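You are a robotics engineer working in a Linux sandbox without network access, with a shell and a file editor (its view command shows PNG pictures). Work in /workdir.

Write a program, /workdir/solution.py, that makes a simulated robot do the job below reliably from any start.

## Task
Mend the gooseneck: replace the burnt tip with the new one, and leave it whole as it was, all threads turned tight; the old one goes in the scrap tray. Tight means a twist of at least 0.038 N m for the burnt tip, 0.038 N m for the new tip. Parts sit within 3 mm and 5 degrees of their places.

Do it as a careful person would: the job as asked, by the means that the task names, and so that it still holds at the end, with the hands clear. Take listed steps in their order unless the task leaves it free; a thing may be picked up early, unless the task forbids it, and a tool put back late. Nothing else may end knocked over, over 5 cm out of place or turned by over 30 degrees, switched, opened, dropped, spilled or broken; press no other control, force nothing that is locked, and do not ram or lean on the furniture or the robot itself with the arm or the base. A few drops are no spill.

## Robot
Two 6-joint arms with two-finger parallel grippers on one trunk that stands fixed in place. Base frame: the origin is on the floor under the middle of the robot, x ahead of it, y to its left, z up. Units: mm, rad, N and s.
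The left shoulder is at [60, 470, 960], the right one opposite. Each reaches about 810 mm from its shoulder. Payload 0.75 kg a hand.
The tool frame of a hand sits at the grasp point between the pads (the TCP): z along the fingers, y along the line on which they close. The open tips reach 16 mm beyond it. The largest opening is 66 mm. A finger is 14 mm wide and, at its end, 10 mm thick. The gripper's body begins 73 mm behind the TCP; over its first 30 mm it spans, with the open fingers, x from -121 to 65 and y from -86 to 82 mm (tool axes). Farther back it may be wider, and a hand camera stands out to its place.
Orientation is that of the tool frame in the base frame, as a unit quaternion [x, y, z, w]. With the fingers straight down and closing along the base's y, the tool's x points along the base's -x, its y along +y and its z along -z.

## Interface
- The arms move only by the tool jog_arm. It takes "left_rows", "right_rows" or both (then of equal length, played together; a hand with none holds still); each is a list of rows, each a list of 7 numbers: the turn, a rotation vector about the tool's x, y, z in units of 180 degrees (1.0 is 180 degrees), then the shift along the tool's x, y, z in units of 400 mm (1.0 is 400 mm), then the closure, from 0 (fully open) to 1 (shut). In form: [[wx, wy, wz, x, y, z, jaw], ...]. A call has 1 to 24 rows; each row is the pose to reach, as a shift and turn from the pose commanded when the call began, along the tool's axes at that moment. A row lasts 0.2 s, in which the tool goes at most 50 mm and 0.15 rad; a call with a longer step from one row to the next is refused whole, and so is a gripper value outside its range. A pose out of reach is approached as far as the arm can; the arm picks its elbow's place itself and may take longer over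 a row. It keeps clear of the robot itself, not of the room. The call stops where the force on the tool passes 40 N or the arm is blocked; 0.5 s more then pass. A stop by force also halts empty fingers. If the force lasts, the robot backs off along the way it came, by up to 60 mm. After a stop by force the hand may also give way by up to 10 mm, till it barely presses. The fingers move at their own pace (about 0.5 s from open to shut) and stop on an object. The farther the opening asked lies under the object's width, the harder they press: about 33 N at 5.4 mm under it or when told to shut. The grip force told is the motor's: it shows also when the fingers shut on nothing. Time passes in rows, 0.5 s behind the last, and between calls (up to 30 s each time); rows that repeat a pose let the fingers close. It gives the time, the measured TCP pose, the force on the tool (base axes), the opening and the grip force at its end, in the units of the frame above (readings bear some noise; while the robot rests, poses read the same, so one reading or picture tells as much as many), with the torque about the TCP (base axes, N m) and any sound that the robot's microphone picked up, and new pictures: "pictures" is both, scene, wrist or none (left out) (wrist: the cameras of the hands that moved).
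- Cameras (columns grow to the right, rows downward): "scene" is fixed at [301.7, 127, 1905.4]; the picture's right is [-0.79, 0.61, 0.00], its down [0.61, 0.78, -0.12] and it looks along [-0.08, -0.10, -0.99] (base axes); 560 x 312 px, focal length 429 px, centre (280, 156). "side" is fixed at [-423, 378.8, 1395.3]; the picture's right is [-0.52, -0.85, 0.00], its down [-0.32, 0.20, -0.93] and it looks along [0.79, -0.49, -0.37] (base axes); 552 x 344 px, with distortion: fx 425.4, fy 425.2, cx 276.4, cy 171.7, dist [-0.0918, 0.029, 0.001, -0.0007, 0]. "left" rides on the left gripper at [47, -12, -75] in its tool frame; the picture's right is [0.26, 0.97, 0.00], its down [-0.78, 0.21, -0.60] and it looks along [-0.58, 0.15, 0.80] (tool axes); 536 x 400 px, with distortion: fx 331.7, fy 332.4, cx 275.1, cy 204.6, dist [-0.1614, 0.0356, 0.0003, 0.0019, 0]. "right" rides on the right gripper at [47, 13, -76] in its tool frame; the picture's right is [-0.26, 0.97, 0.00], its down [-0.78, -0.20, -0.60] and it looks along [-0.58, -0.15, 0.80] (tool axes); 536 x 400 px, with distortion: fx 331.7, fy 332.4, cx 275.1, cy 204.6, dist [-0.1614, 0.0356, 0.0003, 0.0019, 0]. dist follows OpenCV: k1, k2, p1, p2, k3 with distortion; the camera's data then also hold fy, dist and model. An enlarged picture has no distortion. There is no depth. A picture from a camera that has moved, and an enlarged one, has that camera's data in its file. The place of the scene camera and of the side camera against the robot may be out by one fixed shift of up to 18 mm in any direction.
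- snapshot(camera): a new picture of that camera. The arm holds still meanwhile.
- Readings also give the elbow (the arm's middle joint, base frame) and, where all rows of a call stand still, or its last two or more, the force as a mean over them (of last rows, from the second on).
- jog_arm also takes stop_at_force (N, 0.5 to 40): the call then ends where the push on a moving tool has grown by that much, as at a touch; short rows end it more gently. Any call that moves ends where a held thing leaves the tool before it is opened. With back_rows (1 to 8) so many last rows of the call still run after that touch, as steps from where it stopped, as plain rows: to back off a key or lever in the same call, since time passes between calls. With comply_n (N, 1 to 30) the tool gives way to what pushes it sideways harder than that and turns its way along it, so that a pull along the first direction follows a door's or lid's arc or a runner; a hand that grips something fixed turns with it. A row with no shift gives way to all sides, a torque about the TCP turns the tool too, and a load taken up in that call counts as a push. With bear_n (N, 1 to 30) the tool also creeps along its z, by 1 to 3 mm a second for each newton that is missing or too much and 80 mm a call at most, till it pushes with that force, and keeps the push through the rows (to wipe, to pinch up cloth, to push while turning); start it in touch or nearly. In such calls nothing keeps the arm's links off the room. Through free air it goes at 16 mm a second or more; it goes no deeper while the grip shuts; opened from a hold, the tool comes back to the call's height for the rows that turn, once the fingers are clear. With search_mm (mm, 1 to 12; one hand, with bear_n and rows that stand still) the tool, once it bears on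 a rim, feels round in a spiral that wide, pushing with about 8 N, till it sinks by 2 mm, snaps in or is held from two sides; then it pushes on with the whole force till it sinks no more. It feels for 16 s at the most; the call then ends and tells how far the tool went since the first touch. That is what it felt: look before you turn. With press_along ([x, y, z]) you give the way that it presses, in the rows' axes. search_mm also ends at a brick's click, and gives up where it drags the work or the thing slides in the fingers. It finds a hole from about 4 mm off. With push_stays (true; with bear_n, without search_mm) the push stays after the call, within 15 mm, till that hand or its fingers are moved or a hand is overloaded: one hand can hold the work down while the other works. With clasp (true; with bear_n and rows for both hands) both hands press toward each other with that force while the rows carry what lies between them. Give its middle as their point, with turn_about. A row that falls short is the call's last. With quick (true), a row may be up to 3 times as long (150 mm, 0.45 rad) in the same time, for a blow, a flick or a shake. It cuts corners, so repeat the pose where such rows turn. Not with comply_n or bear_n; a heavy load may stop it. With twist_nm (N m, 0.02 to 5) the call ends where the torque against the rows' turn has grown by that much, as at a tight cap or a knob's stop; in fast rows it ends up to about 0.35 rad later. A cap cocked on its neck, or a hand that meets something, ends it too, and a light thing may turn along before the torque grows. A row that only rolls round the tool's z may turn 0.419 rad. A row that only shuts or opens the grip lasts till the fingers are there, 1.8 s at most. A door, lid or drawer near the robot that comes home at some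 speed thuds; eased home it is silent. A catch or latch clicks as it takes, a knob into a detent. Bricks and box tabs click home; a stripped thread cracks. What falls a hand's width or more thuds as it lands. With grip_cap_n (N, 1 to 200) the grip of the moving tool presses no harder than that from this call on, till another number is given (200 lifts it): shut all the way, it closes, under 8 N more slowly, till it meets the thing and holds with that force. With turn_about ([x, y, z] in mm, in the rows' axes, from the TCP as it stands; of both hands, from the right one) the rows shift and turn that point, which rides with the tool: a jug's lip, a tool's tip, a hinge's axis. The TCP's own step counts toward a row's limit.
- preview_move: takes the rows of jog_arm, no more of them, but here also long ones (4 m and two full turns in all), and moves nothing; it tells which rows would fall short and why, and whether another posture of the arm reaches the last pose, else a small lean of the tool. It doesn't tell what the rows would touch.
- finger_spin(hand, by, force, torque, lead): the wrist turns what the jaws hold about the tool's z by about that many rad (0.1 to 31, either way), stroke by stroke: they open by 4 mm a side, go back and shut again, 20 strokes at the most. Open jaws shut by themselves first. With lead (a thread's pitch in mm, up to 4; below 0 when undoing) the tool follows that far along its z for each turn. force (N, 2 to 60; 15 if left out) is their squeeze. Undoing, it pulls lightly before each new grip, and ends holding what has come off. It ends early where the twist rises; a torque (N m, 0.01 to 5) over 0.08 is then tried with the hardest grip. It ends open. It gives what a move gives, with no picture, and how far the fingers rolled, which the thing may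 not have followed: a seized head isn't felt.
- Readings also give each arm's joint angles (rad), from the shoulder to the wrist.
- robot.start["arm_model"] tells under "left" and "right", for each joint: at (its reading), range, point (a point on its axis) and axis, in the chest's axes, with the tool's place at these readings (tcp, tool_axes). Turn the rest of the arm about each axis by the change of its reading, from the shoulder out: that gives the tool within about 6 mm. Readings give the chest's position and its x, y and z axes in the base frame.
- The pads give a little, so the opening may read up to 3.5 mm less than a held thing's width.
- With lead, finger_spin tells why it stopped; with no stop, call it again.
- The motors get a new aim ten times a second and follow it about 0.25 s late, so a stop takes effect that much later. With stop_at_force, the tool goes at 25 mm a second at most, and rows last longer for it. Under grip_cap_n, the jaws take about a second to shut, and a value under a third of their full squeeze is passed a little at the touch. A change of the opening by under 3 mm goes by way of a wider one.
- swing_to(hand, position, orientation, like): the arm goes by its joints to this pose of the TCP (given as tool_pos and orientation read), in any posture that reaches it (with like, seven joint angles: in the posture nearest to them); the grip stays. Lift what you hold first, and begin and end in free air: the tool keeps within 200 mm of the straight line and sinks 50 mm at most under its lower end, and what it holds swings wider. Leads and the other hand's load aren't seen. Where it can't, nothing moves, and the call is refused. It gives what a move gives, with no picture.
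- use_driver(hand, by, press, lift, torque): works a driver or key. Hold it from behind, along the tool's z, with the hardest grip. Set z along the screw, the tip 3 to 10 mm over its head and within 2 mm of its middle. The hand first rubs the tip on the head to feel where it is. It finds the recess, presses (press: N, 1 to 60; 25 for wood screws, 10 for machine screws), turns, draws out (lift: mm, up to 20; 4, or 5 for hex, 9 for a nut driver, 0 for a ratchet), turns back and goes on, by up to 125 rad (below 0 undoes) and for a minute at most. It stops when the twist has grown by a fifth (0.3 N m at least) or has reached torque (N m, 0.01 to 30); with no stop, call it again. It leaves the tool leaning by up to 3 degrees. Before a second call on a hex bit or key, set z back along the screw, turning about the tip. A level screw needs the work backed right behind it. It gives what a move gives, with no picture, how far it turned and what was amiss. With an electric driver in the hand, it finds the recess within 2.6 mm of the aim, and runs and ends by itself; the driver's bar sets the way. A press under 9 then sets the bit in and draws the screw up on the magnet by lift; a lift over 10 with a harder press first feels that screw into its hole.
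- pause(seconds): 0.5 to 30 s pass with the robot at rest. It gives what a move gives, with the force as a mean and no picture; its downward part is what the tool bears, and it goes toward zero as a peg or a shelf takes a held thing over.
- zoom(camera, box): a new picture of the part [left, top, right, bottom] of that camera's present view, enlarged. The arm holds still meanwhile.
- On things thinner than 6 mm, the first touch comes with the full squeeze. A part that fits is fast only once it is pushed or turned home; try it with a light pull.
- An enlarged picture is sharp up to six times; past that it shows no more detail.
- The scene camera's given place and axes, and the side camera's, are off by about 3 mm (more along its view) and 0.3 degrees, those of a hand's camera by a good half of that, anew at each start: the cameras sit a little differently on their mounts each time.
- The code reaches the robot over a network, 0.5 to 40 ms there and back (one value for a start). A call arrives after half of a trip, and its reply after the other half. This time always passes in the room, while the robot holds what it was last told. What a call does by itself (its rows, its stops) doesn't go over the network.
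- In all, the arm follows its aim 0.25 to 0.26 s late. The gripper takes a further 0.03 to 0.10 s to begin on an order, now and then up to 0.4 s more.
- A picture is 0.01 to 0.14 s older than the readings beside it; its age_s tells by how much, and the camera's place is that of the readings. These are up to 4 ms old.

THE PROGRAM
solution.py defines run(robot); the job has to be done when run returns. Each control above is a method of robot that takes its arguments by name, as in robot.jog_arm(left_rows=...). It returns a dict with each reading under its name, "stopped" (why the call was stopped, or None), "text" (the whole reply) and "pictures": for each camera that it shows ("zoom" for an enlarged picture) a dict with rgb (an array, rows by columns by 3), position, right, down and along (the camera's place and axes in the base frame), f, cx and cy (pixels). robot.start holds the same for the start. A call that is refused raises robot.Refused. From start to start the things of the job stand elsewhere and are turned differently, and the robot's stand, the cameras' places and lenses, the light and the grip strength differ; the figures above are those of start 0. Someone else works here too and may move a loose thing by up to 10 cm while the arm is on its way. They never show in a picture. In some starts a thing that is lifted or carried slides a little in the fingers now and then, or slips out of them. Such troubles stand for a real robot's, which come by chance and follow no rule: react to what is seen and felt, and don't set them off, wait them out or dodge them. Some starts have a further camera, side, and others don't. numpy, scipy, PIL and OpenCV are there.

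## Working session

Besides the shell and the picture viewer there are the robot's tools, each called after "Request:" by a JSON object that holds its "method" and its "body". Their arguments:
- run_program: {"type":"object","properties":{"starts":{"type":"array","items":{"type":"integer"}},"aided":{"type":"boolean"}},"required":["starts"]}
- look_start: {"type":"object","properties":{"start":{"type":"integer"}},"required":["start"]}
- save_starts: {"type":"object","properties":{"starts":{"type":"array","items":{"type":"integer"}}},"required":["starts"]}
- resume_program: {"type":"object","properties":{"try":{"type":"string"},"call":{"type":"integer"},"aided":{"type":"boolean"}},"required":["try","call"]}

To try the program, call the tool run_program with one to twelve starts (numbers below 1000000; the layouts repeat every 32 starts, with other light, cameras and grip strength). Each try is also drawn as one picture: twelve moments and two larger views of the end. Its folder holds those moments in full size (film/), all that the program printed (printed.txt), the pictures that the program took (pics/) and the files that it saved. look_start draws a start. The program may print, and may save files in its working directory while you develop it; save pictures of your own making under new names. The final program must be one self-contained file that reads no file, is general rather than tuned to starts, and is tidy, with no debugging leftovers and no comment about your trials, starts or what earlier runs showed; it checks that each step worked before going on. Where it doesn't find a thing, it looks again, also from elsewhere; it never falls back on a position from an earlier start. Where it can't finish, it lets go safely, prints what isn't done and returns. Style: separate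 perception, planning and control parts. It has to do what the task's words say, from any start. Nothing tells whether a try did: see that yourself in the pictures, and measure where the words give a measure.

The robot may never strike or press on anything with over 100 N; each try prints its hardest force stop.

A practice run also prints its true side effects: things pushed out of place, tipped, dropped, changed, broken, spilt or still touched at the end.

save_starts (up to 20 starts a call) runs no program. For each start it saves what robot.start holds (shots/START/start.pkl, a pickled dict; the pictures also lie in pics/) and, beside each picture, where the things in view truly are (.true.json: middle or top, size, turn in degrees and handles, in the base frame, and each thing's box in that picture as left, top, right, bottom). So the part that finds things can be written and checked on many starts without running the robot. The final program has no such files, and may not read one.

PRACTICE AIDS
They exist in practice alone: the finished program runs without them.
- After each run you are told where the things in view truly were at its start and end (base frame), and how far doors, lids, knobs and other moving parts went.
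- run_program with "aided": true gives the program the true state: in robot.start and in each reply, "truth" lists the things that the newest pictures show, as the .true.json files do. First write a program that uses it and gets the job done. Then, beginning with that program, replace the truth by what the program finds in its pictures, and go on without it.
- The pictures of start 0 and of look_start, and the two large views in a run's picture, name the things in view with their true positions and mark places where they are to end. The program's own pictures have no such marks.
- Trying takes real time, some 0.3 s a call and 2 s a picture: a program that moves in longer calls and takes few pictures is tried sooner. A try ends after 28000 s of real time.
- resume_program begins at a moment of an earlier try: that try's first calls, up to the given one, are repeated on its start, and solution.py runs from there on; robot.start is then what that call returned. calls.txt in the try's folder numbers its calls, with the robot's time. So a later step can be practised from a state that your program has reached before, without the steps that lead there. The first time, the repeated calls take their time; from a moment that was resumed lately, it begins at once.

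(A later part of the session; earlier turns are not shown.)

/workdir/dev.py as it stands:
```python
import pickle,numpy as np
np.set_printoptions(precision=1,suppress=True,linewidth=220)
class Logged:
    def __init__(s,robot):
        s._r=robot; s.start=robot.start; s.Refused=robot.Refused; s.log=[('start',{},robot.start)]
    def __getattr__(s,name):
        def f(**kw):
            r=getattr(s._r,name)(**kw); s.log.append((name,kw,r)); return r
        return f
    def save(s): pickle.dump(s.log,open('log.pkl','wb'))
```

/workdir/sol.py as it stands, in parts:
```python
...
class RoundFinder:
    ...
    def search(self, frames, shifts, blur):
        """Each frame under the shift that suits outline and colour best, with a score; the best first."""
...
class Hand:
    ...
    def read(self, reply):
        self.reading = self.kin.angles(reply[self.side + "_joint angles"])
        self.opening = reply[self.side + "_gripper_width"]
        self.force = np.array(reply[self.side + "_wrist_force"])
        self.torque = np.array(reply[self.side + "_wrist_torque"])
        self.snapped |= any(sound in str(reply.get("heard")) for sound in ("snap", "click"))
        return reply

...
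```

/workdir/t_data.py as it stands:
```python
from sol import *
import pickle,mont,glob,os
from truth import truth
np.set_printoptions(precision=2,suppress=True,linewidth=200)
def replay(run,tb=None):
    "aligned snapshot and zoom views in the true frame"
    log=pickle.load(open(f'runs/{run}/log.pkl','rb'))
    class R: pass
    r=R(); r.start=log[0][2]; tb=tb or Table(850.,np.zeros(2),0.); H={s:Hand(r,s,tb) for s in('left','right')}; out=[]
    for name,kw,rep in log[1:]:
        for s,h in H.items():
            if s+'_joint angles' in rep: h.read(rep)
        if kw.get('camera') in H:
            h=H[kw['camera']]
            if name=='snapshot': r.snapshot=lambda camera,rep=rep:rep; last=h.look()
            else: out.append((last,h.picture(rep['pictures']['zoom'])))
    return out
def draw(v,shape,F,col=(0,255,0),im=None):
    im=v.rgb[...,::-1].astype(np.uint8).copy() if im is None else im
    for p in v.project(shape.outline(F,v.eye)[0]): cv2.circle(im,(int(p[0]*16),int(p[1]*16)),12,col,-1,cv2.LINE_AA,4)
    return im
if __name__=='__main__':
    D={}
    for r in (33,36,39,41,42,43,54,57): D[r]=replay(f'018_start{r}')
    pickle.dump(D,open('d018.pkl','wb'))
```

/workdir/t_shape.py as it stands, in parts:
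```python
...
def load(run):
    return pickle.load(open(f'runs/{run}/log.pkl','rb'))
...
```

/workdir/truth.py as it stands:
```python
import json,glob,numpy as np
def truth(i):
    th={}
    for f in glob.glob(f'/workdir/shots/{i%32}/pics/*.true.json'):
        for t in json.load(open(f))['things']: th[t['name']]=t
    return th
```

```bash
cd /workdir; cat devrun.py; cat old/stub.py; ls; ls runs 2>/dev/null | tail -20
```

```text
import sys; sys.path.insert(0,'/workdir')
import sol,pickle,time,traceback,io,cv2
from sol import *
from dev import Logged
np.set_printoptions(precision=1,suppress=True,linewidth=220)
OUT=[]; S={}
def say(*a): OUT.append('%3d %5.1f '%(len(S['robot'].log)-1,S.get('clock',0))+' '.join(map(str,a)))
def fr(F): return 'None' if F is None else '%s ax%s'%(F[:3,3]-S.get('G',0),F[:3,2]*57.3)
def wrap(cls,name,after=None,before=None):
    f=getattr(cls,name)
    def g(self,*a,**k):
        b=before(self,*a,**k) if before else None
        r=f(self,*a,**k)
        if after: after(self,r,b,*a,**k)
        return r
    setattr(cls,name,g)
def rd(h,r,b,reply):
    S['clock']=reply['clock']
    if reply.get('heard') or reply.get('stopped'): say('!!',reply.get('heard'),reply.get('stopped'))
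wrap(Hand,'read',rd)
def lk(h,v,b):
    d=h.tool[:3,3]-b[:3,3]
    if not v.aligned or np.linalg.norm(d)>0.7: say('look',h.side[0],v.aligned,getattr(v,'quality',(0,0))[:2],d,'z%.0f'%(h.tool[2,3]-h.table.z))
wrap(Hand,'look',lk,lambda h:h.tool)
wrap(Hand,'settle',lambda h,r,b,goal,**k:say('settle',len(S['robot'].log)-b,r,'F',h.force) if len(S['robot'].log)>b else None,lambda h,*a,**k:len(S['robot'].log))
LAG=[]
def rl(h,r,b,a):
    LAG.append('%d/%.2f'%((a-h.reading[5])*1e3,h.torque[2]))
    if abs(a)>2.8 or r>0.07: say('roll',' '.join(LAG),'at',h.tool[:3,3]-S['G'],'F',h.force); LAG.clear()
wrap(Hand,'roll',rl)
wrap(Hand,'release',lambda h,r,b,o:say('release',b and fr(b.frame),'F',h.force),lambda h,o:h.held)
wrap(Handler,'shut_on',lambda s,r,b,h,p:say('shut',p.name,h.opening,'hold',h.hold[:3,3],h.hold[:3,2]*57.3))
wrap(Handler,'pick',None,lambda s,h,p,st:say('pick',h.side,p.name,fr(p.frame),'lean %.0f cost %.1f'%(180-57.3*lean_of(st.tool),st.cost),st.joints))
FIT=[]
def ft(f,r,b,*a):
    FIT.append((r[1],f.views,f.shape,r[0]))
wrap(RoundFinder,'fit',ft)
def shot(tag):
    if not FIT: return 0
    q,vs,shape,F=max(FIT,key=lambda x:x[0]); FIT.clear()
    for k,v in enumerate(vs):
        im=v.rgb[...,::-1].astype(np.uint8).copy(); P=shape.outline(F,v.eye)[0]
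        for p in v.project(P[v.shows(P)]): cv2.circle(im,(int(p[0]*16),int(p[1]*16)),12,(0,255,0),-1,cv2.LINE_AA,4)
        cv2.imwrite('f%03d_%s%d.jpg'%(len(S['robot'].log)-1,tag,k),im)
    return round(float(q),2)
wrap(Scout,'check_hold',lambda s,r,b,h:say('hold q',shot('hold'),h.hold[:3,3],h.hold[:3,2]*57.3,'foot',(h.tool@h.hold)[:3,3]-S['G']))
wrap(Scout,'confirm',lambda s,r,b,h,p:say('confirm',r,shot('conf'),p.frame[:3,3]-b[:3,3]),lambda s,h,p:p.frame)
wrap(Scout,'measure',lambda s,r,b,p,m:say('measure',p.name,m-S['G'],r,shot('meas'),r and fr(p.frame)))
def nk(s,r,b,h,p,**k):
    if 'G' not in S: S['G']=p.frame[:3,3]-NOZZLE_SEAT*UP; say('G',S['G'],'scene',s.room.gooseneck[:3,3],'table',s.table.z)
    say('neck',p.name,r,shot('neck'),fr(p.frame))
wrap(Scout,'find_on_neck',nk)
wrap(Scout,'check_tray',lambda s,r,b,v:say('TRAY MOVED',fr(s.room.tray)) if s.room.tray is not b else None,lambda s,v:s.room.tray)
wrap(Scout,'find_tray',lambda s,r,b,*a:say('tray',fr(s.room.tray),'squares',len(s.room.bare_squares),'clutter',len(s.room.clutter)))
wrap(Job,'is_free',lambda j,r,b:say('free',r,'%.1f'%(j.hand.tool[2,3]-b)),lambda j:j.hand.tool[2,3])
wrap(Job,'push',lambda j,r,b,t,f:say('push',j.hand.tool[:3,3]-t[:3,3],j.hand.force,j.hand.snapped))
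wrap(Job,'attempt',None,lambda j,st:say('==',st.__name__,'real %.0f'%(time.time()-S['t0'])))
def pr(*a):
    say('PRINT',*a); print(*a)
    if sys.exc_info()[0] and sys.exc_info()[0] not in (Mishap,Trouble): OUT.append(traceback.format_exc()[-900:])
sol.print=pr
def run(robot):
    S.clear(); OUT.clear(); S['robot']=robot=Logged(robot); S['t0']=time.time()
    try: sol.run(robot)
    except BaseException: OUT.append(traceback.format_exc()); print(traceback.format_exc()[-700:])
    say('real %.0f cpu %.0f'%(time.time()-S['t0'],time.process_time()))
    robot.save(); open('trace.txt','w').write('\n'.join(OUT)+'\n')
# ---- records for offline work on the fitter
REC=[]
def pc(h,v,b,picture,sides=(-1,1)): v.src=dict(picture=picture,tool=h.tool,opening=h.opening,mount=h.mount,sides=sides,T=v.T)
wrap(Hand,'picture',pc)
def rec(kind,part,views,**k):
    tr={}
    for n,kw,rep in S['robot'].log[-6:]:
        for t in rep.get('truth') or []: tr[t['name']]=t
    REC.append(dict(kind=kind,part=part.name,views=[v.src for v in views],truth=tr,call=len(S['robot'].log)-1,**k))
LAST=[]
def fi(f,r,b,views,*a):
    if all(hasattr(v,'src') for v in views): LAST.append(views)
wrap(RoundFinder,'__init__',fi)
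def recwrap(name,kind,getpart,before):
    def bf(s,*a,**k): LAST.clear(); return before(s,*a,**k)
    def af(s,r,b,*a,**k):
        for vs in LAST: rec(kind,getpart(*a),vs,table=s.table,G=s.room.gooseneck,result=r,**b)
    wrap(Scout,name,af,bf)
recwrap('check_hold','hold',lambda h:h.held,lambda s,h:dict(hold=h.hold))
recwrap('confirm','confirm',lambda h,p:p,lambda s,h,p:dict(frame=p.frame))
recwrap('measure','measure',lambda p,m:p,lambda s,p,m:dict(middle=m))
recwrap('find_on_neck','neck',lambda h,p:p,lambda s,h,p,reach=3:dict(reach=reach))
_run=run
def run(robot):
    REC.clear(); _run(robot); pickle.dump(REC,open('rec.pkl','wb'))
import sys; sys.path.insert(0,'/workdir')
from devrun import run
__pycache__
build.py
d018.pkl
dev.py
devrun.py
ed.py
explib.py
fing.py
fit018.pkl
grid.py
grid2.py
kin.py
mont.py
old
pics
replay.py
runs
shots
sol.py
solution.py
src
start0
t_al.py
t_al2.py
t_cal.py
t_col.py
t_data.py
t_fit.py
t_hold.py
t_kin.py
t_meas.py
t_nose.py
t_plan.py
t_prof.py
t_r.py
t_rec.py
t_rec2.py
t_scrap.py
t_shape.py
t_table.py
t_tray.py
t_truth.py
t_x.py
truth.py
v
017_start32
017_start38
017_start40
017_start49
018_start33
018_start36
018_start39
018_start41
018_start42
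018_start43
018_start54
018_start57
019_start5
020_start64
020_start70
020_start74
020_start80
020_start81
020_start89
021_start45
```

```bash
cd /workdir; cat t_al2.py dev.py; ls runs/020_start70 runs/020_start70/* | head -40; grep -v "look\|settle" runs/020_start70/trace.txt 2>/dev/null || find runs/020_start70 -name trace.txt
```

```text
from t_data import *
import sys
for run in sys.argv[1:]:
    log=pickle.load(open(f'runs/{run}/log.pkl','rb')); o=[]
    for k in range(2,len(log)):
        if log[k][0]=='zoom' and log[k-1][0]=='snapshot':
            cam=log[k][1]['camera']; ps,pz=log[k-1][2]['pictures'][cam],log[k][2]['pictures']['zoom']; a,b=View(ps),View(pz)
            px=mesh(np.arange(b.size[0]),np.arange(b.size[1])).reshape(-1,2); a.T=b.T=np.eye(4)
            w=sample(log_grey(a),a.project(b.rays(px)*100)).reshape(b.size[::-1]); g=cv2.GaussianBlur(log_grey(b),(0,0),1.2)
            M=np.eye(2,3,dtype=np.float32)
            try: cv2.findTransformECC(w,g,M,cv2.MOTION_TRANSLATION,(3,50,1e-5))
            except Exception: pass
            s=M[:,2]*a.focal[0]/b.focal[0]; d=np.subtract(pz['position'],ps['position'])
            if np.linalg.norm(s)>0.3 or np.linalg.norm(d)>0.3 or k==14: print(run[-2:],k,'shift px',s,'pos',d,ps.get('age_s'))
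import pickle,numpy as np
np.set_printoptions(precision=1,suppress=True,linewidth=220)
class Logged:
    def __init__(s,robot):
        s._r=robot; s.start=robot.start; s.Refused=robot.Refused; s.log=[('start',{},robot.start)]
    def __getattr__(s,name):
        def f(**kw):
            r=getattr(s._r,name)(**kw); s.log.append((name,kw,r)); return r
        return f
    def save(s): pickle.dump(s.log,open('log.pkl','wb'))
runs/020_start70/calls.txt
runs/020_start70/f014_neck0.jpg
runs/020_start70/f014_neck1.jpg
runs/020_start70/f020_meas0.jpg
runs/020_start70/f020_meas1.jpg
runs/020_start70/f024_conf0.jpg
runs/020_start70/f033_hold0.jpg
runs/020_start70/f037_hold0.jpg
runs/020_start70/f040_hold0.jpg
runs/020_start70/f043_hold0.jpg
runs/020_start70/f098_hold0.jpg
runs/020_start70/f102_hold0.jpg
runs/020_start70/f116_meas0.jpg
runs/020_start70/f116_meas1.jpg
runs/020_start70/f122_conf0.jpg
runs/020_start70/f137_hold0.jpg
runs/020_start70/f140_hold0.jpg
runs/020_start70/f151_conf0.jpg
runs/020_start70/f161_hold0.jpg
runs/020_start70/f164_hold0.jpg
runs/020_start70/f226_neck0.jpg
runs/020_start70/f226_neck1.jpg
runs/020_start70/f230_conf0.jpg
runs/020_start70/f243_hold0.jpg
runs/020_start70/f246_hold0.jpg
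runs/020_start70/f251_hold0.jpg
runs/020_start70/f264_neck0.jpg
runs/020_start70/f264_neck1.jpg
runs/020_start70/film.png
runs/020_start70/log.pkl
runs/020_start70/printed.txt
runs/020_start70/rec.pkl
runs/020_start70/solution.py
runs/020_start70/trace.txt

runs/020_start70:
calls.txt
f014_neck0.jpg
f014_neck1.jpg
f020_meas0.jpg
  0   0.0 == survey real 1
 14  15.8 G [ 348.6 -165.9  864.3] scene [ 354.5 -166.7  863.1] table 863.1186511859796
 14  15.8 neck nozzle True 0.76 [ 0.   0.  92.3] ax[ 0.3  0.1 57.3]
 14  15.8 tray [ 96.  -34.   -1.2] ax[ 0.   0.  57.3] squares 33 clutter 1
 20  23.3 measure new tip [-98.7  57.7  16.9] True 0.88 [-71.6  58.2   3.9] ax[-57.3  -2.2   0.2]
 20  23.3 == take_nozzle_off real 49
 20  23.3 pick right nozzle [ 0.   0.  92.3] ax[ 0.   0.  57.3] lean -0 cost 0.6 [ 0.8  0.2  1.2 -0.   1.7  0. ]
 24  30.7 confirm True 0.84 [ 0.  -0.9 -0. ]
 30  38.5 shut nozzle 22.8 hold [-0.2  0.  49.7] [ -0.   -0.  -57.3]
 31  41.2 !! pop None
 33  41.2 hold q 0.93 [-1.2 -0.  51.5] [  0.4  -0.2 -57.3] foot [  0.6  -0.8 117.9]
 37  47.6 hold q 0.95 [-1.2 -0.  51.5] [  0.3  -0.2 -57.3] foot [74.9 75.7 70.8]
 37  47.6 TRAY MOVED [103.  -37.   -1.2] ax[ 0.   0.  57.3]
 40  49.7 hold q 0.95 [-1.2 -0.  51.5] [  0.3  -0.2 -57.3] foot [75.1 74.  67. ]
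 43  52.6 hold q 0.94 [-1.2 -0.  51.5] [  0.4  -0.2 -57.3] foot [75.7 74.9  1.8]
 45  55.4 release [75.8 75.  -2. ] ax[ 0.  -0.  57.3] F [ 1.8  2.2 -0.5]
 46  58.1 == unscrew_burnt_tip real 103
 55  71.7 shut burnt tip 8.5 hold [-0.2 -0.  27.9] [ -0.   -0.  -57.3]
 56  75.2 roll -8/-0.01 at [  0.7   0.1 146.9] F [-0.3  0.5  0.6]
 58  77.7 free False 1.2
 59  78.5 release [  0.2  -0.4 120.2] ax[ 0.1  0.  57.3] F [2.7 3.5 0.8]
 60  82.1 roll 8/0.01 at [  0.4  -0.9 149. ] F [-2.1 -0.7 -1.8]
 64  85.7 shut burnt tip 8.5 hold [-0.2 -0.  27.2] [  0.3   0.  -57.3]
 65  89.3 roll -4/0.00 at [  1.   -0.7 147.7] F [ 1.  -0.7  0.3]
 67  91.7 free False 2.1
 68  92.6 release [  0.7  -1.1 122.6] ax[ 0.2  0.1 57.3] F [2.7 3.5 0.2]
 69  96.1 roll 4/-0.03 at [  0.7  -1.7 149.5] F [-0.9 -2.3 -2.8]
 75 102.3 shut burnt tip 8.6 hold [ 0.2 -0.  24. ] [  0.    0.  -57.3]
 76 105.8 roll -4/0.00 at [  1.   -0.3 148.1] F [0.1 0.9 1.3]
 78 108.3 free False 2.1
 79 109.6 release [  0.9  -0.4 126.2] ax[-0.1 -0.1 57.3] F [2.3 2.  1. ]
 80 113.1 roll 7/-0.03 at [  0.4  -0.9 149.6] F [ 1.3  0.9 -0.7]
 84 116.7 shut burnt tip 8.8 hold [-0.  -0.  19.8] [ -0.1   0.  -57.3]
 85 120.2 roll -7/0.02 at [  0.7  -0.4 146.8] F [ 0.8 -0.3  0.9]
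 87 122.6 free False 1.2
 88 123.7 release [  0.1  -0.5 128.2] ax[ 0.1  0.  57.3] F [ 1.   0.6 -0.1]
 89 127.2 roll 8/-0.01 at [  0.   -0.7 148. ] F [-1.6 -1.5 -2.7]
 93 130.8 shut burnt tip 8.6 hold [-0.4 -0.  19.1] [  0.2   0.  -57.3]
 94 134.3 roll -7/-0.01 at [  1.2  -0.4 148.2] F [1.6 3.1 0.8]
 95 135.4 free True 8.3
 98 137.6 hold q 0.48 [-1.3 -0.1 26.1] [ -0.7   0.3 -57.3] foot [ -0.1  -0.1 162.6]
 98 137.6 == scrap_burnt_tip real 183
102 147.9 hold q 0.9 [-2.1 -0.2 27.6] [  0.   -0.3 -57.3] foot [112.5 -27.5  54.2]
104 151.8 release [113.2 -29.    9. ] ax[-19.1 -15.9  51.6] F [ 0.6  0.8 -1.9]
116 170.5 measure burnt tip [103.  -37.    7.8] True 0.72 [103.3 -22.8   7.9] ax[-47.8 -31.6  -0. ]
116 170.5 == screw_new_tip_in real 225
116 170.5 pick right new tip [-71.6  58.2   3.9] ax[-57.3  -2.2   0.2] lean 35 cost 1.4 [ 1.4  0.2  1.9 -0.7  1.  -1.4]
122 187.9 confirm True 0.86 [ 0.9 -3.1 -2.2]
132 200.8 shut new tip 8.8 hold [11.9 -0.  24.6] [-47.    0.  -32.7]
137 210.6 hold q 0.75 [11.8 -0.4 25.4] [-46.4   0.4 -33.7] foot [-74.2 173.5  42.5]
140 213.2 hold q 0.71 [11.9 -0.4 25.1] [-46.3   0.8 -33.7] foot [-75.9 174.8   3.2]
145 219.9 release [-74.3 174.8  -3.1] ax[ 0.2  0.1 57.3] F [-0.5 -6.1  0.6]
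146 222.1 pick right new tip [-74.3 174.8  -1.2] ax[ 0.   0.  57.3] lean -0 cost 0.0 [1.2 0.7 1.  0.  1.5 0.1]
151 229.2 confirm True 0.94 [-2.9  2.5  0. ]
156 235.1 shut new tip 8.7 hold [ 0.8 -0.  27.2] [ -0.2   0.  -57.3]
161 244.1 hold q 0.86 [-0.1 -0.2 28.8] [ -0.7   0.1 -57.3] foot [  1.1  -0.8 159.6]
164 246.6 hold q 0.93 [-0.2 -0.1 28.8] [  0.2   0.1 -57.3] foot [  0.   -1.5 132.5]
167 253.2 roll 8/0.01 at [  1.1  -1.2 149.6] F [ 0.1 -1.   8.8]
169 255.7 free False 2.1
170 256.6 release [  0.3  -0.8 122.9] ax[ 0.1  0.1 57.3] F [-0.5 -0.5  0.3]
171 260.1 roll -3/0.02 at [  0.9  -0.2 151.7] F [3.2 3.5 0.5]
174 262.4 shut new tip 8.7 hold [ 0.4 -0.  23.4] [ -0.    0.  -57.3]
182 269.9 roll 5/0.02 10/0.00 8/0.00 9/0.02 7/0.03 3/0.01 6/0.01 3/0.02 at [  0.4  -1.1 145. ] F [-0.3  0.3 -0.1]
183 270.8 release [  0.5  -0.9 121.6] ax[ 0.1  0.2 57.3] F [-0.9 -0.7 -1.6]
184 274.4 roll -3/-0.01 at [  0.7  -0.8 146.1] F [ 0.9  0.  -0.4]
186 275.4 shut new tip 8.7 hold [-0.6 -0.  24.5] [  0.1   0.  -57.3]
194 282.9 roll 9/0.03 10/0.03 6/0.00 7/0.02 7/0.02 4/0.01 9/0.00 8/0.02 at [  0.6   0.2 144.8] F [-0.4 -2.2 -1.2]
195 283.8 release [  0.4  -0.3 120.3] ax[-0.1  0.1 57.3] F [-1.1 -0.7 -1. ]
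196 287.3 roll -7/0.02 at [  0.4   1.3 146.1] F [2.5 3.2 1.1]
200 290.9 shut new tip 8.8 hold [-0.7 -0.  26. ] [  0.1   0.  -57.3]
208 298.3 roll 11/0.00 6/0.00 10/-0.01 10/0.03 7/0.02 4/0.04 8/0.03 10/0.00 at [  1.3  -0.3 145.5] F [ 1.   0.7 -1.5]
209 299.4 release [  1.   -0.9 119.5] ax[-0.   0.1 57.3] F [ 1.4  1.6 -0.7]
210 302.9 roll -3/-0.01 at [ -0.4  -0.2 145.5] F [-0.9 -0.2 -2.3]
212 303.9 shut new tip 8.7 hold [ 0.8 -0.  26.7] [ -0.2   0.  -57.3]
216 307.7 roll 5/-0.05 6/0.02 6/0.00 21/0.18 at [  0.8  -0.3 146.2] F [1.6 2.  0. ]
217 308.6 roll 21/0.11 at [  0.   -1.  146.2] F [-1.5 -2.5  0.5]
218 309.5 release [ -0.8  -1.1 119.5] ax[ 0.3  0.1 57.3] F [-0.6 -0.6 -2.1]
226 318.2 neck new tip True 0.79 [  0.9  -0.6 116.8] ax[-0.4  0.9 57.3]
226 318.2 == put_nozzle_on real 384
226 318.2 pick right nozzle [75.8 75.  -1.2] ax[ 0.  -0.  57.3] lean -0 cost 0.0 [0.8 0.7 0.9 0.  1.6 0. ]
230 324.5 confirm True 0.93 [-0.2 -0.1 -0. ]
239 336.7 shut nozzle 22.9 hold [-0.1 -0.  34.8] [ -0.   -0.  -57.3]
243 343.0 hold q 0.9 [-0.1 -0.1 35.5] [ -0.4  -0.1 -57.3] foot [  0.5  -0.5 165. ]
246 346.0 hold q 0.89 [-0.1 -0.2 35.5] [ -0.5  -0.1 -57.3] foot [ -0.2   0.5 133.9]
251 351.4 hold q 0.9 [-0.1 -0.1 35.6] [ -0.5  -0.1 -57.3] foot [ -0.3   0.2 110.5]
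254 355.4 !! snap None
255 356.8 push [ 0.7 -0.6 -2.5] [-0.4 -0.2 -3.1] True
256 357.7 release [ 1.  -0.4 89.8] ax[-0.4 -0.3 57.3] F [3.3 3.7 1.9]
264 367.4 neck nozzle True 0.94 [ 0.6 -0.4 91.1] ax[-0.5 -0.2 57.3]
264 367.4 PRINT The gooseneck is mended.
264 367.4 == clear_hands real 442
267 375.8 real 447 cpu 32
```

```bash
cd /workdir; python3 t_al2.py 020_start70 020_start74 2>&1 | head -40; cat > t_x.py <<'E'
import pickle,numpy as np,sys
np.set_printoptions(precision=2,suppress=True,linewidth=220)
log=pickle.load(open('runs/020_start70/log.pkl','rb'))
for k in list(range(8,34)):
    n,kw,r=log[k]
    j=r.get('right_joint angles'); 
    print(k,n,len(kw.get('right_rows',[])),r.get('clock'),r.get('right_tool_pos'),j,[ (c,p.get('age_s'),np.array(p['position'])) for c,p in r.get('pictures',{}).items()], list(r.keys()) if k in (12,13) else '')
E
python3 t_x.py
```

```text
70 11 shift px [0.83 1.54] pos [-0.1 -0.3 -0.3] 0.039
70 14 shift px [0.08 0.03] pos [0. 0. 0.] 0.032
70 24 shift px [-0.22 -0.64] pos [0.  0.1 0. ] 0.036
70 116 shift px [-0.1   0.11] pos [ 0.  -0.1 -0.3] 0.043
70 122 shift px [ 1.05 -0.79] pos [-0.3  0.3 -0.2] 0.05
70 140 shift px [-0.1  -0.31] pos [0.  0.1 0.3] 0.032
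70 151 shift px [-0.29 -0.64] pos [ 0.   0.1 -0.1] 0.046
74 14 shift px [ 0.01 -0.02] pos [0. 0. 0.] 0.025
74 32 shift px [0.35 0.01] pos [0. 0. 0.] 0.028
74 36 shift px [-0.22 -0.6 ] pos [ 0.3  0.1 -0.1] 0.022
74 227 shift px [0.14 0.36] pos [-0.1 -0.1  0.1] 0.045
74 281 shift px [-0.35 -0.38] pos [0. 0. 0.] 0.034
74 302 shift px [0.09 0.34] pos [0. 0. 0.] 0.042
74 344 shift px [0.46 0.7 ] pos [-0.2 -0.1  0.1] 0.03
74 374 shift px [0.44 0.19] pos [ 0.  -0.1  0. ] 0.015
8 snapshot 0 None None None [('right', 0.033, array([ 248.8, -257.8, 1198.4]))] 
9 jog_arm 6 11.9 [278.1, -181.3, 1085.1] [0.948, -0.091, 0.0, 1.6, -0.042, 1.482, 0.194] [] 
10 snapshot 0 None None None [('right', 0.039, array([ 226.7, -210.9, 1152.5]))] 
11 zoom 0 None None None [('zoom', 0.039, array([ 226.6, -211.2, 1152.2]))] 
12 jog_arm 16 15.8 [302.7, -75.2, 1081.0] [1.072, 0.379, 0.0, 0.983, -0.122, 1.765, 1.688] [] ['stopped', 'text', 'clock', 'left_tool_pos', 'left_orientation', 'left_wrist_force', 'left_wrist_torque', 'left_gripper_width', 'left_gripper_force', 'left_joint angles', 'left_elbow', 'right_tool_pos', 'right_orientation', 'right_wrist_force', 'right_wrist_torque', 'right_gripper_width', 'right_gripper_force', 'right_joint angles', 'right_elbow', "right joints allow a turn about the tool's z of", 'chest position', 'chest axes', 'truth', 'pictures']
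13 snapshot 0 None None None [('right', 0.032, array([ 264.4,  -33.2, 1150.9]))] ['stopped', 'text', 'taken', 'truth', 'pictures']
14 zoom 0 None None None [('zoom', 0.022, array([ 264.4,  -33.2, 1150.9]))] 
15 jog_arm 9 19.6 [195.4, -18.1, 944.1] [1.328, 0.438, 0.0, 1.347, -0.117, 1.374, 1.984] [] 
16 snapshot 0 None None None [('right', 0.051, array([ 157.3,   23.6, 1014.3]))] 
17 zoom 0 None None None [('zoom', 0.041, array([ 157.3,   23.6, 1014.3]))] 
18 jog_arm 15 23.3 [173.7, -120.2, 949.5] [1.3, 0.016, 0.0, 1.936, -0.089, 1.068, 0.569] [] 
19 snapshot 0 None None None [('right', 0.044, array([ 123.3, -150.4, 1017.9]))] 
20 zoom 0 None None None [('zoom', 0.04, array([ 123.3, -150.4, 1017.9]))] 
21 jog_arm 1 27.8 [173.3, -120.8, 949.5] [1.3, 0.016, 0.0, 1.937, -0.089, 1.07, 0.569] [] 
22 jog_arm 12 30.7 [347.8, -143.2, 1068.1] [0.86, 0.241, 0.0, 1.227, -0.026, 1.635, 0.003] [] 
23 snapshot 0 None None None [('right', 0.036, array([ 304.6, -170.9, 1141.6]))] 
24 zoom 0 None None None [('zoom', 0.036, array([ 304.6, -170.8, 1141.6]))] 
25 jog_arm 9 33.4 [347.8, -144.2, 998.3] [0.857, 0.244, 0.0, 1.457, -0.023, 1.405, -0.01] [] 
26 snapshot 0 None None None [('right', 0.022, array([ 305.2, -172.6, 1071.8]))] 
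27 jog_arm 5 35.0 [347.3, -145.0, 990.5] [0.857, 0.244, 0.0, 1.484, -0.023, 1.377, -0.005] [] 
28 jog_arm 4 36.3 [348.5, -143.7, 992.4] [0.857, 0.243, 0.0, 1.478, -0.023, 1.377, -0.005] [] 
29 jog_arm 4 37.6 [348.0, -144.5, 992.2] [0.857, 0.244, 0.0, 1.478, -0.024, 1.382, -0.005] [] 
30 jog_arm 1 38.5 [348.3, -144.4, 992.2] [0.857, 0.243, 0.0, 1.478, -0.024, 1.381, -0.005] [] 
31 jog_arm 11 41.2 [347.5, -145.1, 1019.6] [0.857, 0.232, 0.0, 1.401, -0.024, 1.471, -0.005] [] 
32 snapshot 0 None None None [('right', 0.041, array([ 304.6, -173.3, 1093.2]))] 
33 zoom 0 None None None [('zoom', 0.031, array([ 304.6, -173.3, 1093.2]))] 
```

```bash
cd /workdir; for r in runs/0{17,18,19,20}*; do echo $r; grep -h " G \|TRAY\| tray \[" $r/trace.txt 2>/dev/null; done; cat t_truth.py; cat t_r.py | head -60
```

```text
runs/017_start32
runs/017_start38
runs/017_start40
runs/017_start49
runs/018_start33
runs/018_start36
runs/018_start39
runs/018_start41
runs/018_start42
runs/018_start43
runs/018_start54
runs/018_start57
runs/019_start5
 14  18.0 G [ 334.3 -103.9  842.6] scene [ 336.5 -107.7  842.5] table 842.5204874296028
 14  18.0 tray [ 65.  207.   -0.1] ax[ 0.   0.  57.3] squares 39 clutter 1
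120 181.0 TRAY MOVED [ 79.  219.   -0.1] ax[ 0.   0.  57.3]
129 194.3 tray [ 65.  207.   -0.1] ax[ 0.   0.  57.3] squares 39 clutter 1
133 201.2 TRAY MOVED [ 79.  219.   -0.1] ax[ 0.   0.  57.3]
runs/020_start64
 14  16.9 G [339.4   4.5 838.1] scene [341.5  -0.3 838.9] table 838.8668032827363
 14  16.9 tray [ 25.  191.    0.8] ax[ 0.   0.  57.3] squares 45 clutter 1
runs/020_start70
 14  15.8 G [ 348.6 -165.9  864.3] scene [ 354.5 -166.7  863.1] table 863.1186511859796
 14  15.8 tray [ 96.  -34.   -1.2] ax[ 0.   0.  57.3] squares 33 clutter 1
 37  47.6 TRAY MOVED [103.  -37.   -1.2] ax[ 0.   0.  57.3]
runs/020_start74
 14  15.1 G [ 397.6 -259.   854.3] scene [ 404.5 -260.7  854.5] table 854.4586841141243
 14  15.1 tray [ 62.  209.    0.1] ax[ 0.   0.  57.3] squares 55 clutter 1
runs/020_start80
 14  18.1 G [397.6 -50.3 853.1] scene [399.5 -48.7 853.4] table 853.3894388915846
 14  18.1 tray [ 42.  208.    0.3] ax[ 0.   0.  57.3] squares 19 clutter 0
runs/020_start81
 14  16.2 G [ 345.2 -140.9  868.2] scene [ 350.5 -141.7  868.4] table 868.3627308187461
 14  16.2 tray [ 92.  110.    0.2] ax[ 0.   0.  57.3] squares 45 clutter 1
180 273.8 tray [ 92.  110.    0.2] ax[ 0.   0.  57.3] squares 45 clutter 1
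runs/020_start89
 14  18.3 G [347.6 -55.8 857. ] scene [352.  -56.5 853. ] table 853.039322158768
 14  18.3 tray [ 92. 143.  -4.] ax[ 0.   0.  57.3] squares 22 clutter 1
151 243.2 TRAY MOVED [100. 147.  -4.] ax[ 0.   0.  57.3]
import pickle,sys,numpy as np
log=pickle.load(open(f'runs/{sys.argv[1]}/log.pkl','rb')); name=sys.argv[2]; last=None
lo,hi=(int(sys.argv[3]),int(sys.argv[4])) if len(sys.argv)>3 else (0,9999)
for k,(n,kw,rep) in enumerate(log):
    for t in rep.get('truth') or []:
        if name in t['name'] and lo<=k<=hi:
            c=t.get('centre') or t.get('top'); cur=(c,t.get('yaw'),t.get('tilt'))
            if last is None or np.linalg.norm(np.subtract(c,last[0]))>1.5: print(k,n,rep.get('clock'),cur)
            last=cur
from sol import *
import pickle,glob,mont,time,sys
np.set_printoptions(precision=1,suppress=True,linewidth=200)
from truth import truth
KIND={'nozzle':(NOZZLE,steel,'push-on nozzle',NOZZLE_SEAT),'burnt tip':(TIP,soot,'burnt tip',TIP_SEAT),'new tip':(TIP,copper,'new tip',TIP_SEAT)}
def views(r):
    out=[]
    for s in r['views']:
        v=View(s['picture'],s['T'])
        for side in s['sides']: v.hide(apply(s['tool'],finger_sections(s['opening'],side).reshape(-1,3)))
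        out.append(v)
    return out
def recs(kind,pat='0[2-9]*'):
    for p in sorted(glob.glob(f'runs/{pat}/rec.pkl')):
        R=pickle.load(open(p,'rb')); st=int(p.split('start')[1].split('/')[0]); G0=np.array(truth(st%32)['push-on nozzle']['centre'][:2])
        Gs=[r['G'] for r in R if r['kind']!='neck'] or [R[-1]['G']]
        for r in R:
            if r['kind']!=kind: continue
            r['name']='%d_%d'%(st,r['call']); r['off']=np.r_[Gs[-1][:2,3]-G0,r['table'].z-850]
            t=r['truth'].get(KIND[r['part']][2]); r['true']=None if t is None else np.array(t['centre'])+r['off']; r['tilt']=t and t['tilt']
            yield r
def draw(v,shape,Fs,name):
    im=v.rgb[...,::-1].astype(np.uint8).copy(); im[...,0][v.clear<.5]=110
    for F,col in zip(Fs,((0,255,0),(255,0,255))):
        if F is None: continue
        for p in v.project(shape.outline(F,v.eye)[0]): cv2.circle(im,(int(p[0]*16),int(p[1]*16)),14,col,-1,cv2.LINE_AA,4)
    cv2.imwrite(f'v/r/{name}.jpg',im)
```

```bash
cd /workdir; cat truth.py t_data.py; cat t_tray.py; ls shots | tr '\n' ' '; ls shots/0 shots/0/pics; python3 - <<'E'
import pickle
log=pickle.load(open('/workdir/runs/020_start70/log.pkl','rb'))
for t in log[0][2]['truth']: print(t)
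E
```

```text
import json,glob,numpy as np
def truth(i):
    th={}
    for f in glob.glob(f'/workdir/shots/{i%32}/pics/*.true.json'):
        for t in json.load(open(f))['things']: th[t['name']]=t
    return th
from sol import *
import pickle,mont,glob,os
from truth import truth
np.set_printoptions(precision=2,suppress=True,linewidth=200)
def replay(run,tb=None):
    "aligned snapshot and zoom views in the true frame"
    log=pickle.load(open(f'runs/{run}/log.pkl','rb'))
    class R: pass
    r=R(); r.start=log[0][2]; tb=tb or Table(850.,np.zeros(2),0.); H={s:Hand(r,s,tb) for s in('left','right')}; out=[]
    for name,kw,rep in log[1:]:
        for s,h in H.items():
            if s+'_joint angles' in rep: h.read(rep)
        if kw.get('camera') in H:
            h=H[kw['camera']]
            if name=='snapshot': r.snapshot=lambda camera,rep=rep:rep; last=h.look()
            else: out.append((last,h.picture(rep['pictures']['zoom'])))
    return out
def draw(v,shape,F,col=(0,255,0),im=None):
    im=v.rgb[...,::-1].astype(np.uint8).copy() if im is None else im
    for p in v.project(shape.outline(F,v.eye)[0]): cv2.circle(im,(int(p[0]*16),int(p[1]*16)),12,col,-1,cv2.LINE_AA,4)
    return im
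if __name__=='__main__':
    D={}
    for r in (33,36,39,41,42,43,54,57): D[r]=replay(f'018_start{r}')
    pickle.dump(D,open('d018.pkl','wb'))
from t_data import *
log=pickle.load(open('runs/019_start5/log.pkl','rb'))
class R: pass
r=R(); r.start=log[0][2]; tb=Table(850.,np.zeros(2),0.); H={s:Hand(r,s,tb) for s in('left','right')}
t=truth(5)['scrap tray']; print(t); T=pose(about(2,np.radians(t['yaw'])),np.r_[t['centre'][:2],850]); ims=[]
for k,(name,kw,rep) in enumerate(log[1:200],1):
    for s,h in H.items():
        if s+'_joint angles' in rep: h.read(rep)
    if name=='snapshot':
        h=H[kw['camera']]; r.snapshot=lambda camera,rep=rep:rep; v=h.look()
        e=evidence(v,red(v),inside(T,TRAY_SIZE),TRAY_HEIGHT)
        if (e!=0).mean()>0.2:
            f=find_tray(v,tb,T[:3,3],130)
            print(k,v.aligned,'hit %.2f miss %.2f'%((e>.3).mean(),(e<-.2).mean()),None if f is None else (f[:2,3]-T[:2,3],round(np.degrees(np.arctan2(f[1,0],f[0,0])))))
            if k in(119,120,132,133,135,136): cv2.imwrite(f'v/t{k}.jpg',np.hstack([v.rgb[...,::-1],np.dstack([red(v)*255,red(v)*255,v.clear*120])]))
for i in range(32):
    st=pickle.load(open(f'shots/{i}/start.pkl','rb')); v=View(st['pictures']['scene']); tb2=find_table(v,AHEAD); t=truth(i)
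    g=find_gooseneck(v,tb2,AHEAD,450); f=find_tray(v,tb2,AHEAD,600)
    if 'scrap tray' in t and f is not None and g is not None: print(i,np.round(f[:2,3]-g[:2,3]-np.array(t['scrap tray']['centre'][:2])+t['push-on nozzle']['centre'][:2]),end=';')
    else: print(i,f is None,g is None,end=';')
0 1 10 11 12 13 14 15 16 17 18 19 2 20 21 22 23 24 25 26 27 28 29 3 30 31 4 5 6 7 8 9 shots/0:
pics
start.pkl

shots/0/pics:
000_left.json
000_left.png
000_left.true.json
000_right.json
000_right.png
000_right.true.json
000_scene.json
000_scene.png
000_scene.true.json
000_side.json
000_side.png
000_side.true.json
{'name': 'new tip', 'centre': [260.0, -92.0, 855.0], 'size': [10.0, 10.0, 36.0], 'yaw': 92.0, 'tilt': 90, 'foot_top_z': [848.0, 862.0]}
{'name': 'push-on nozzle', 'centre': [350.0, -150.0, 975.0], 'size': [24.0, 24.0, 65.0], 'yaw': -90.0, 'tilt': 0, 'foot_top_z': [942.0, 1007.0]}
{'name': 'burnt tip', 'centre': [350.0, -150.0, 986.0], 'size': [10.0, 10.0, 36.0], 'yaw': -90.0, 'tilt': 0, 'foot_top_z': [968.0, 1004.0]}
{'name': 'scrap', 'top': [452.0, -187.0, 854.0], 'size': [94.0, 69.0], 'yaw': -140.0}
{'name': 'scrap tray', 'centre': [452.0, -187.0, 862.0], 'size': [100.0, 75.0, 24.0], 'yaw': -140.0, 'tilt': 0, 'foot_top_z': [850.0, 874.0]}
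{'name': 'wire brush', 'centre': [560.0, -100.0, 870.0], 'size': [266.0, 30.0, 40.0], 'yaw': -85.0, 'tilt': 0, 'foot_top_z': [850.0, 890.0], 'handles': [[553.0, -24.0, 883.0]]}
{'name': 'steel test strip', 'centre': [580.0, 310.0, 853.0], 'size': [120.0, 50.0, 6.0], 'yaw': -87.0, 'tilt': 0, 'foot_top_z': [850.0, 856.0]}
```

```bash
cd /workdir; cat > t_x.py <<'E'
import re,glob,numpy as np
from truth import truth
for r in sorted(glob.glob('runs/0[12][09]*/trace.txt')):
    s=open(r).read(); st=int(r.split('start')[1].split('/')[0]); t=truth(st)
    f=lambda x:np.array(x.split(),float)
    g,sc=map(f,re.search(r' G \[(.*?)\] scene \[(.*?)\]',s).groups()); tr=f(re.search(r' tray \[(.*?)\]',s).group(1))
    true=np.array(t['scrap tray']['centre'][:2])-t['push-on nozzle']['centre'][:2]
    print(st,'shifted err',tr[:2]-true,'unshifted err',(tr+sc-g)[:2]-true, 'plate',(sc-g)[:2])
E
python3 t_x.py
```

```text
5 shifted err [-1.  2.] unshifted err [ 1.2 -1.8] plate [ 2.2 -3.8]
64 shifted err [1. 3.] unshifted err [ 3.1 -1.8] plate [ 2.1 -4.8]
70 shifted err [-6.  3.] unshifted err [-0.1  2.2] plate [ 5.9 -0.8]Traceback (most recent call last):
  File "/workdir/t_x.py", line 7, in <module>
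    true=np.array(t['scrap tray']['centre'][:2])-t['push-on nozzle']['centre'][:2]
                  ~^^^^^^^^^^^^^^
KeyError: 'scrap tray'
```

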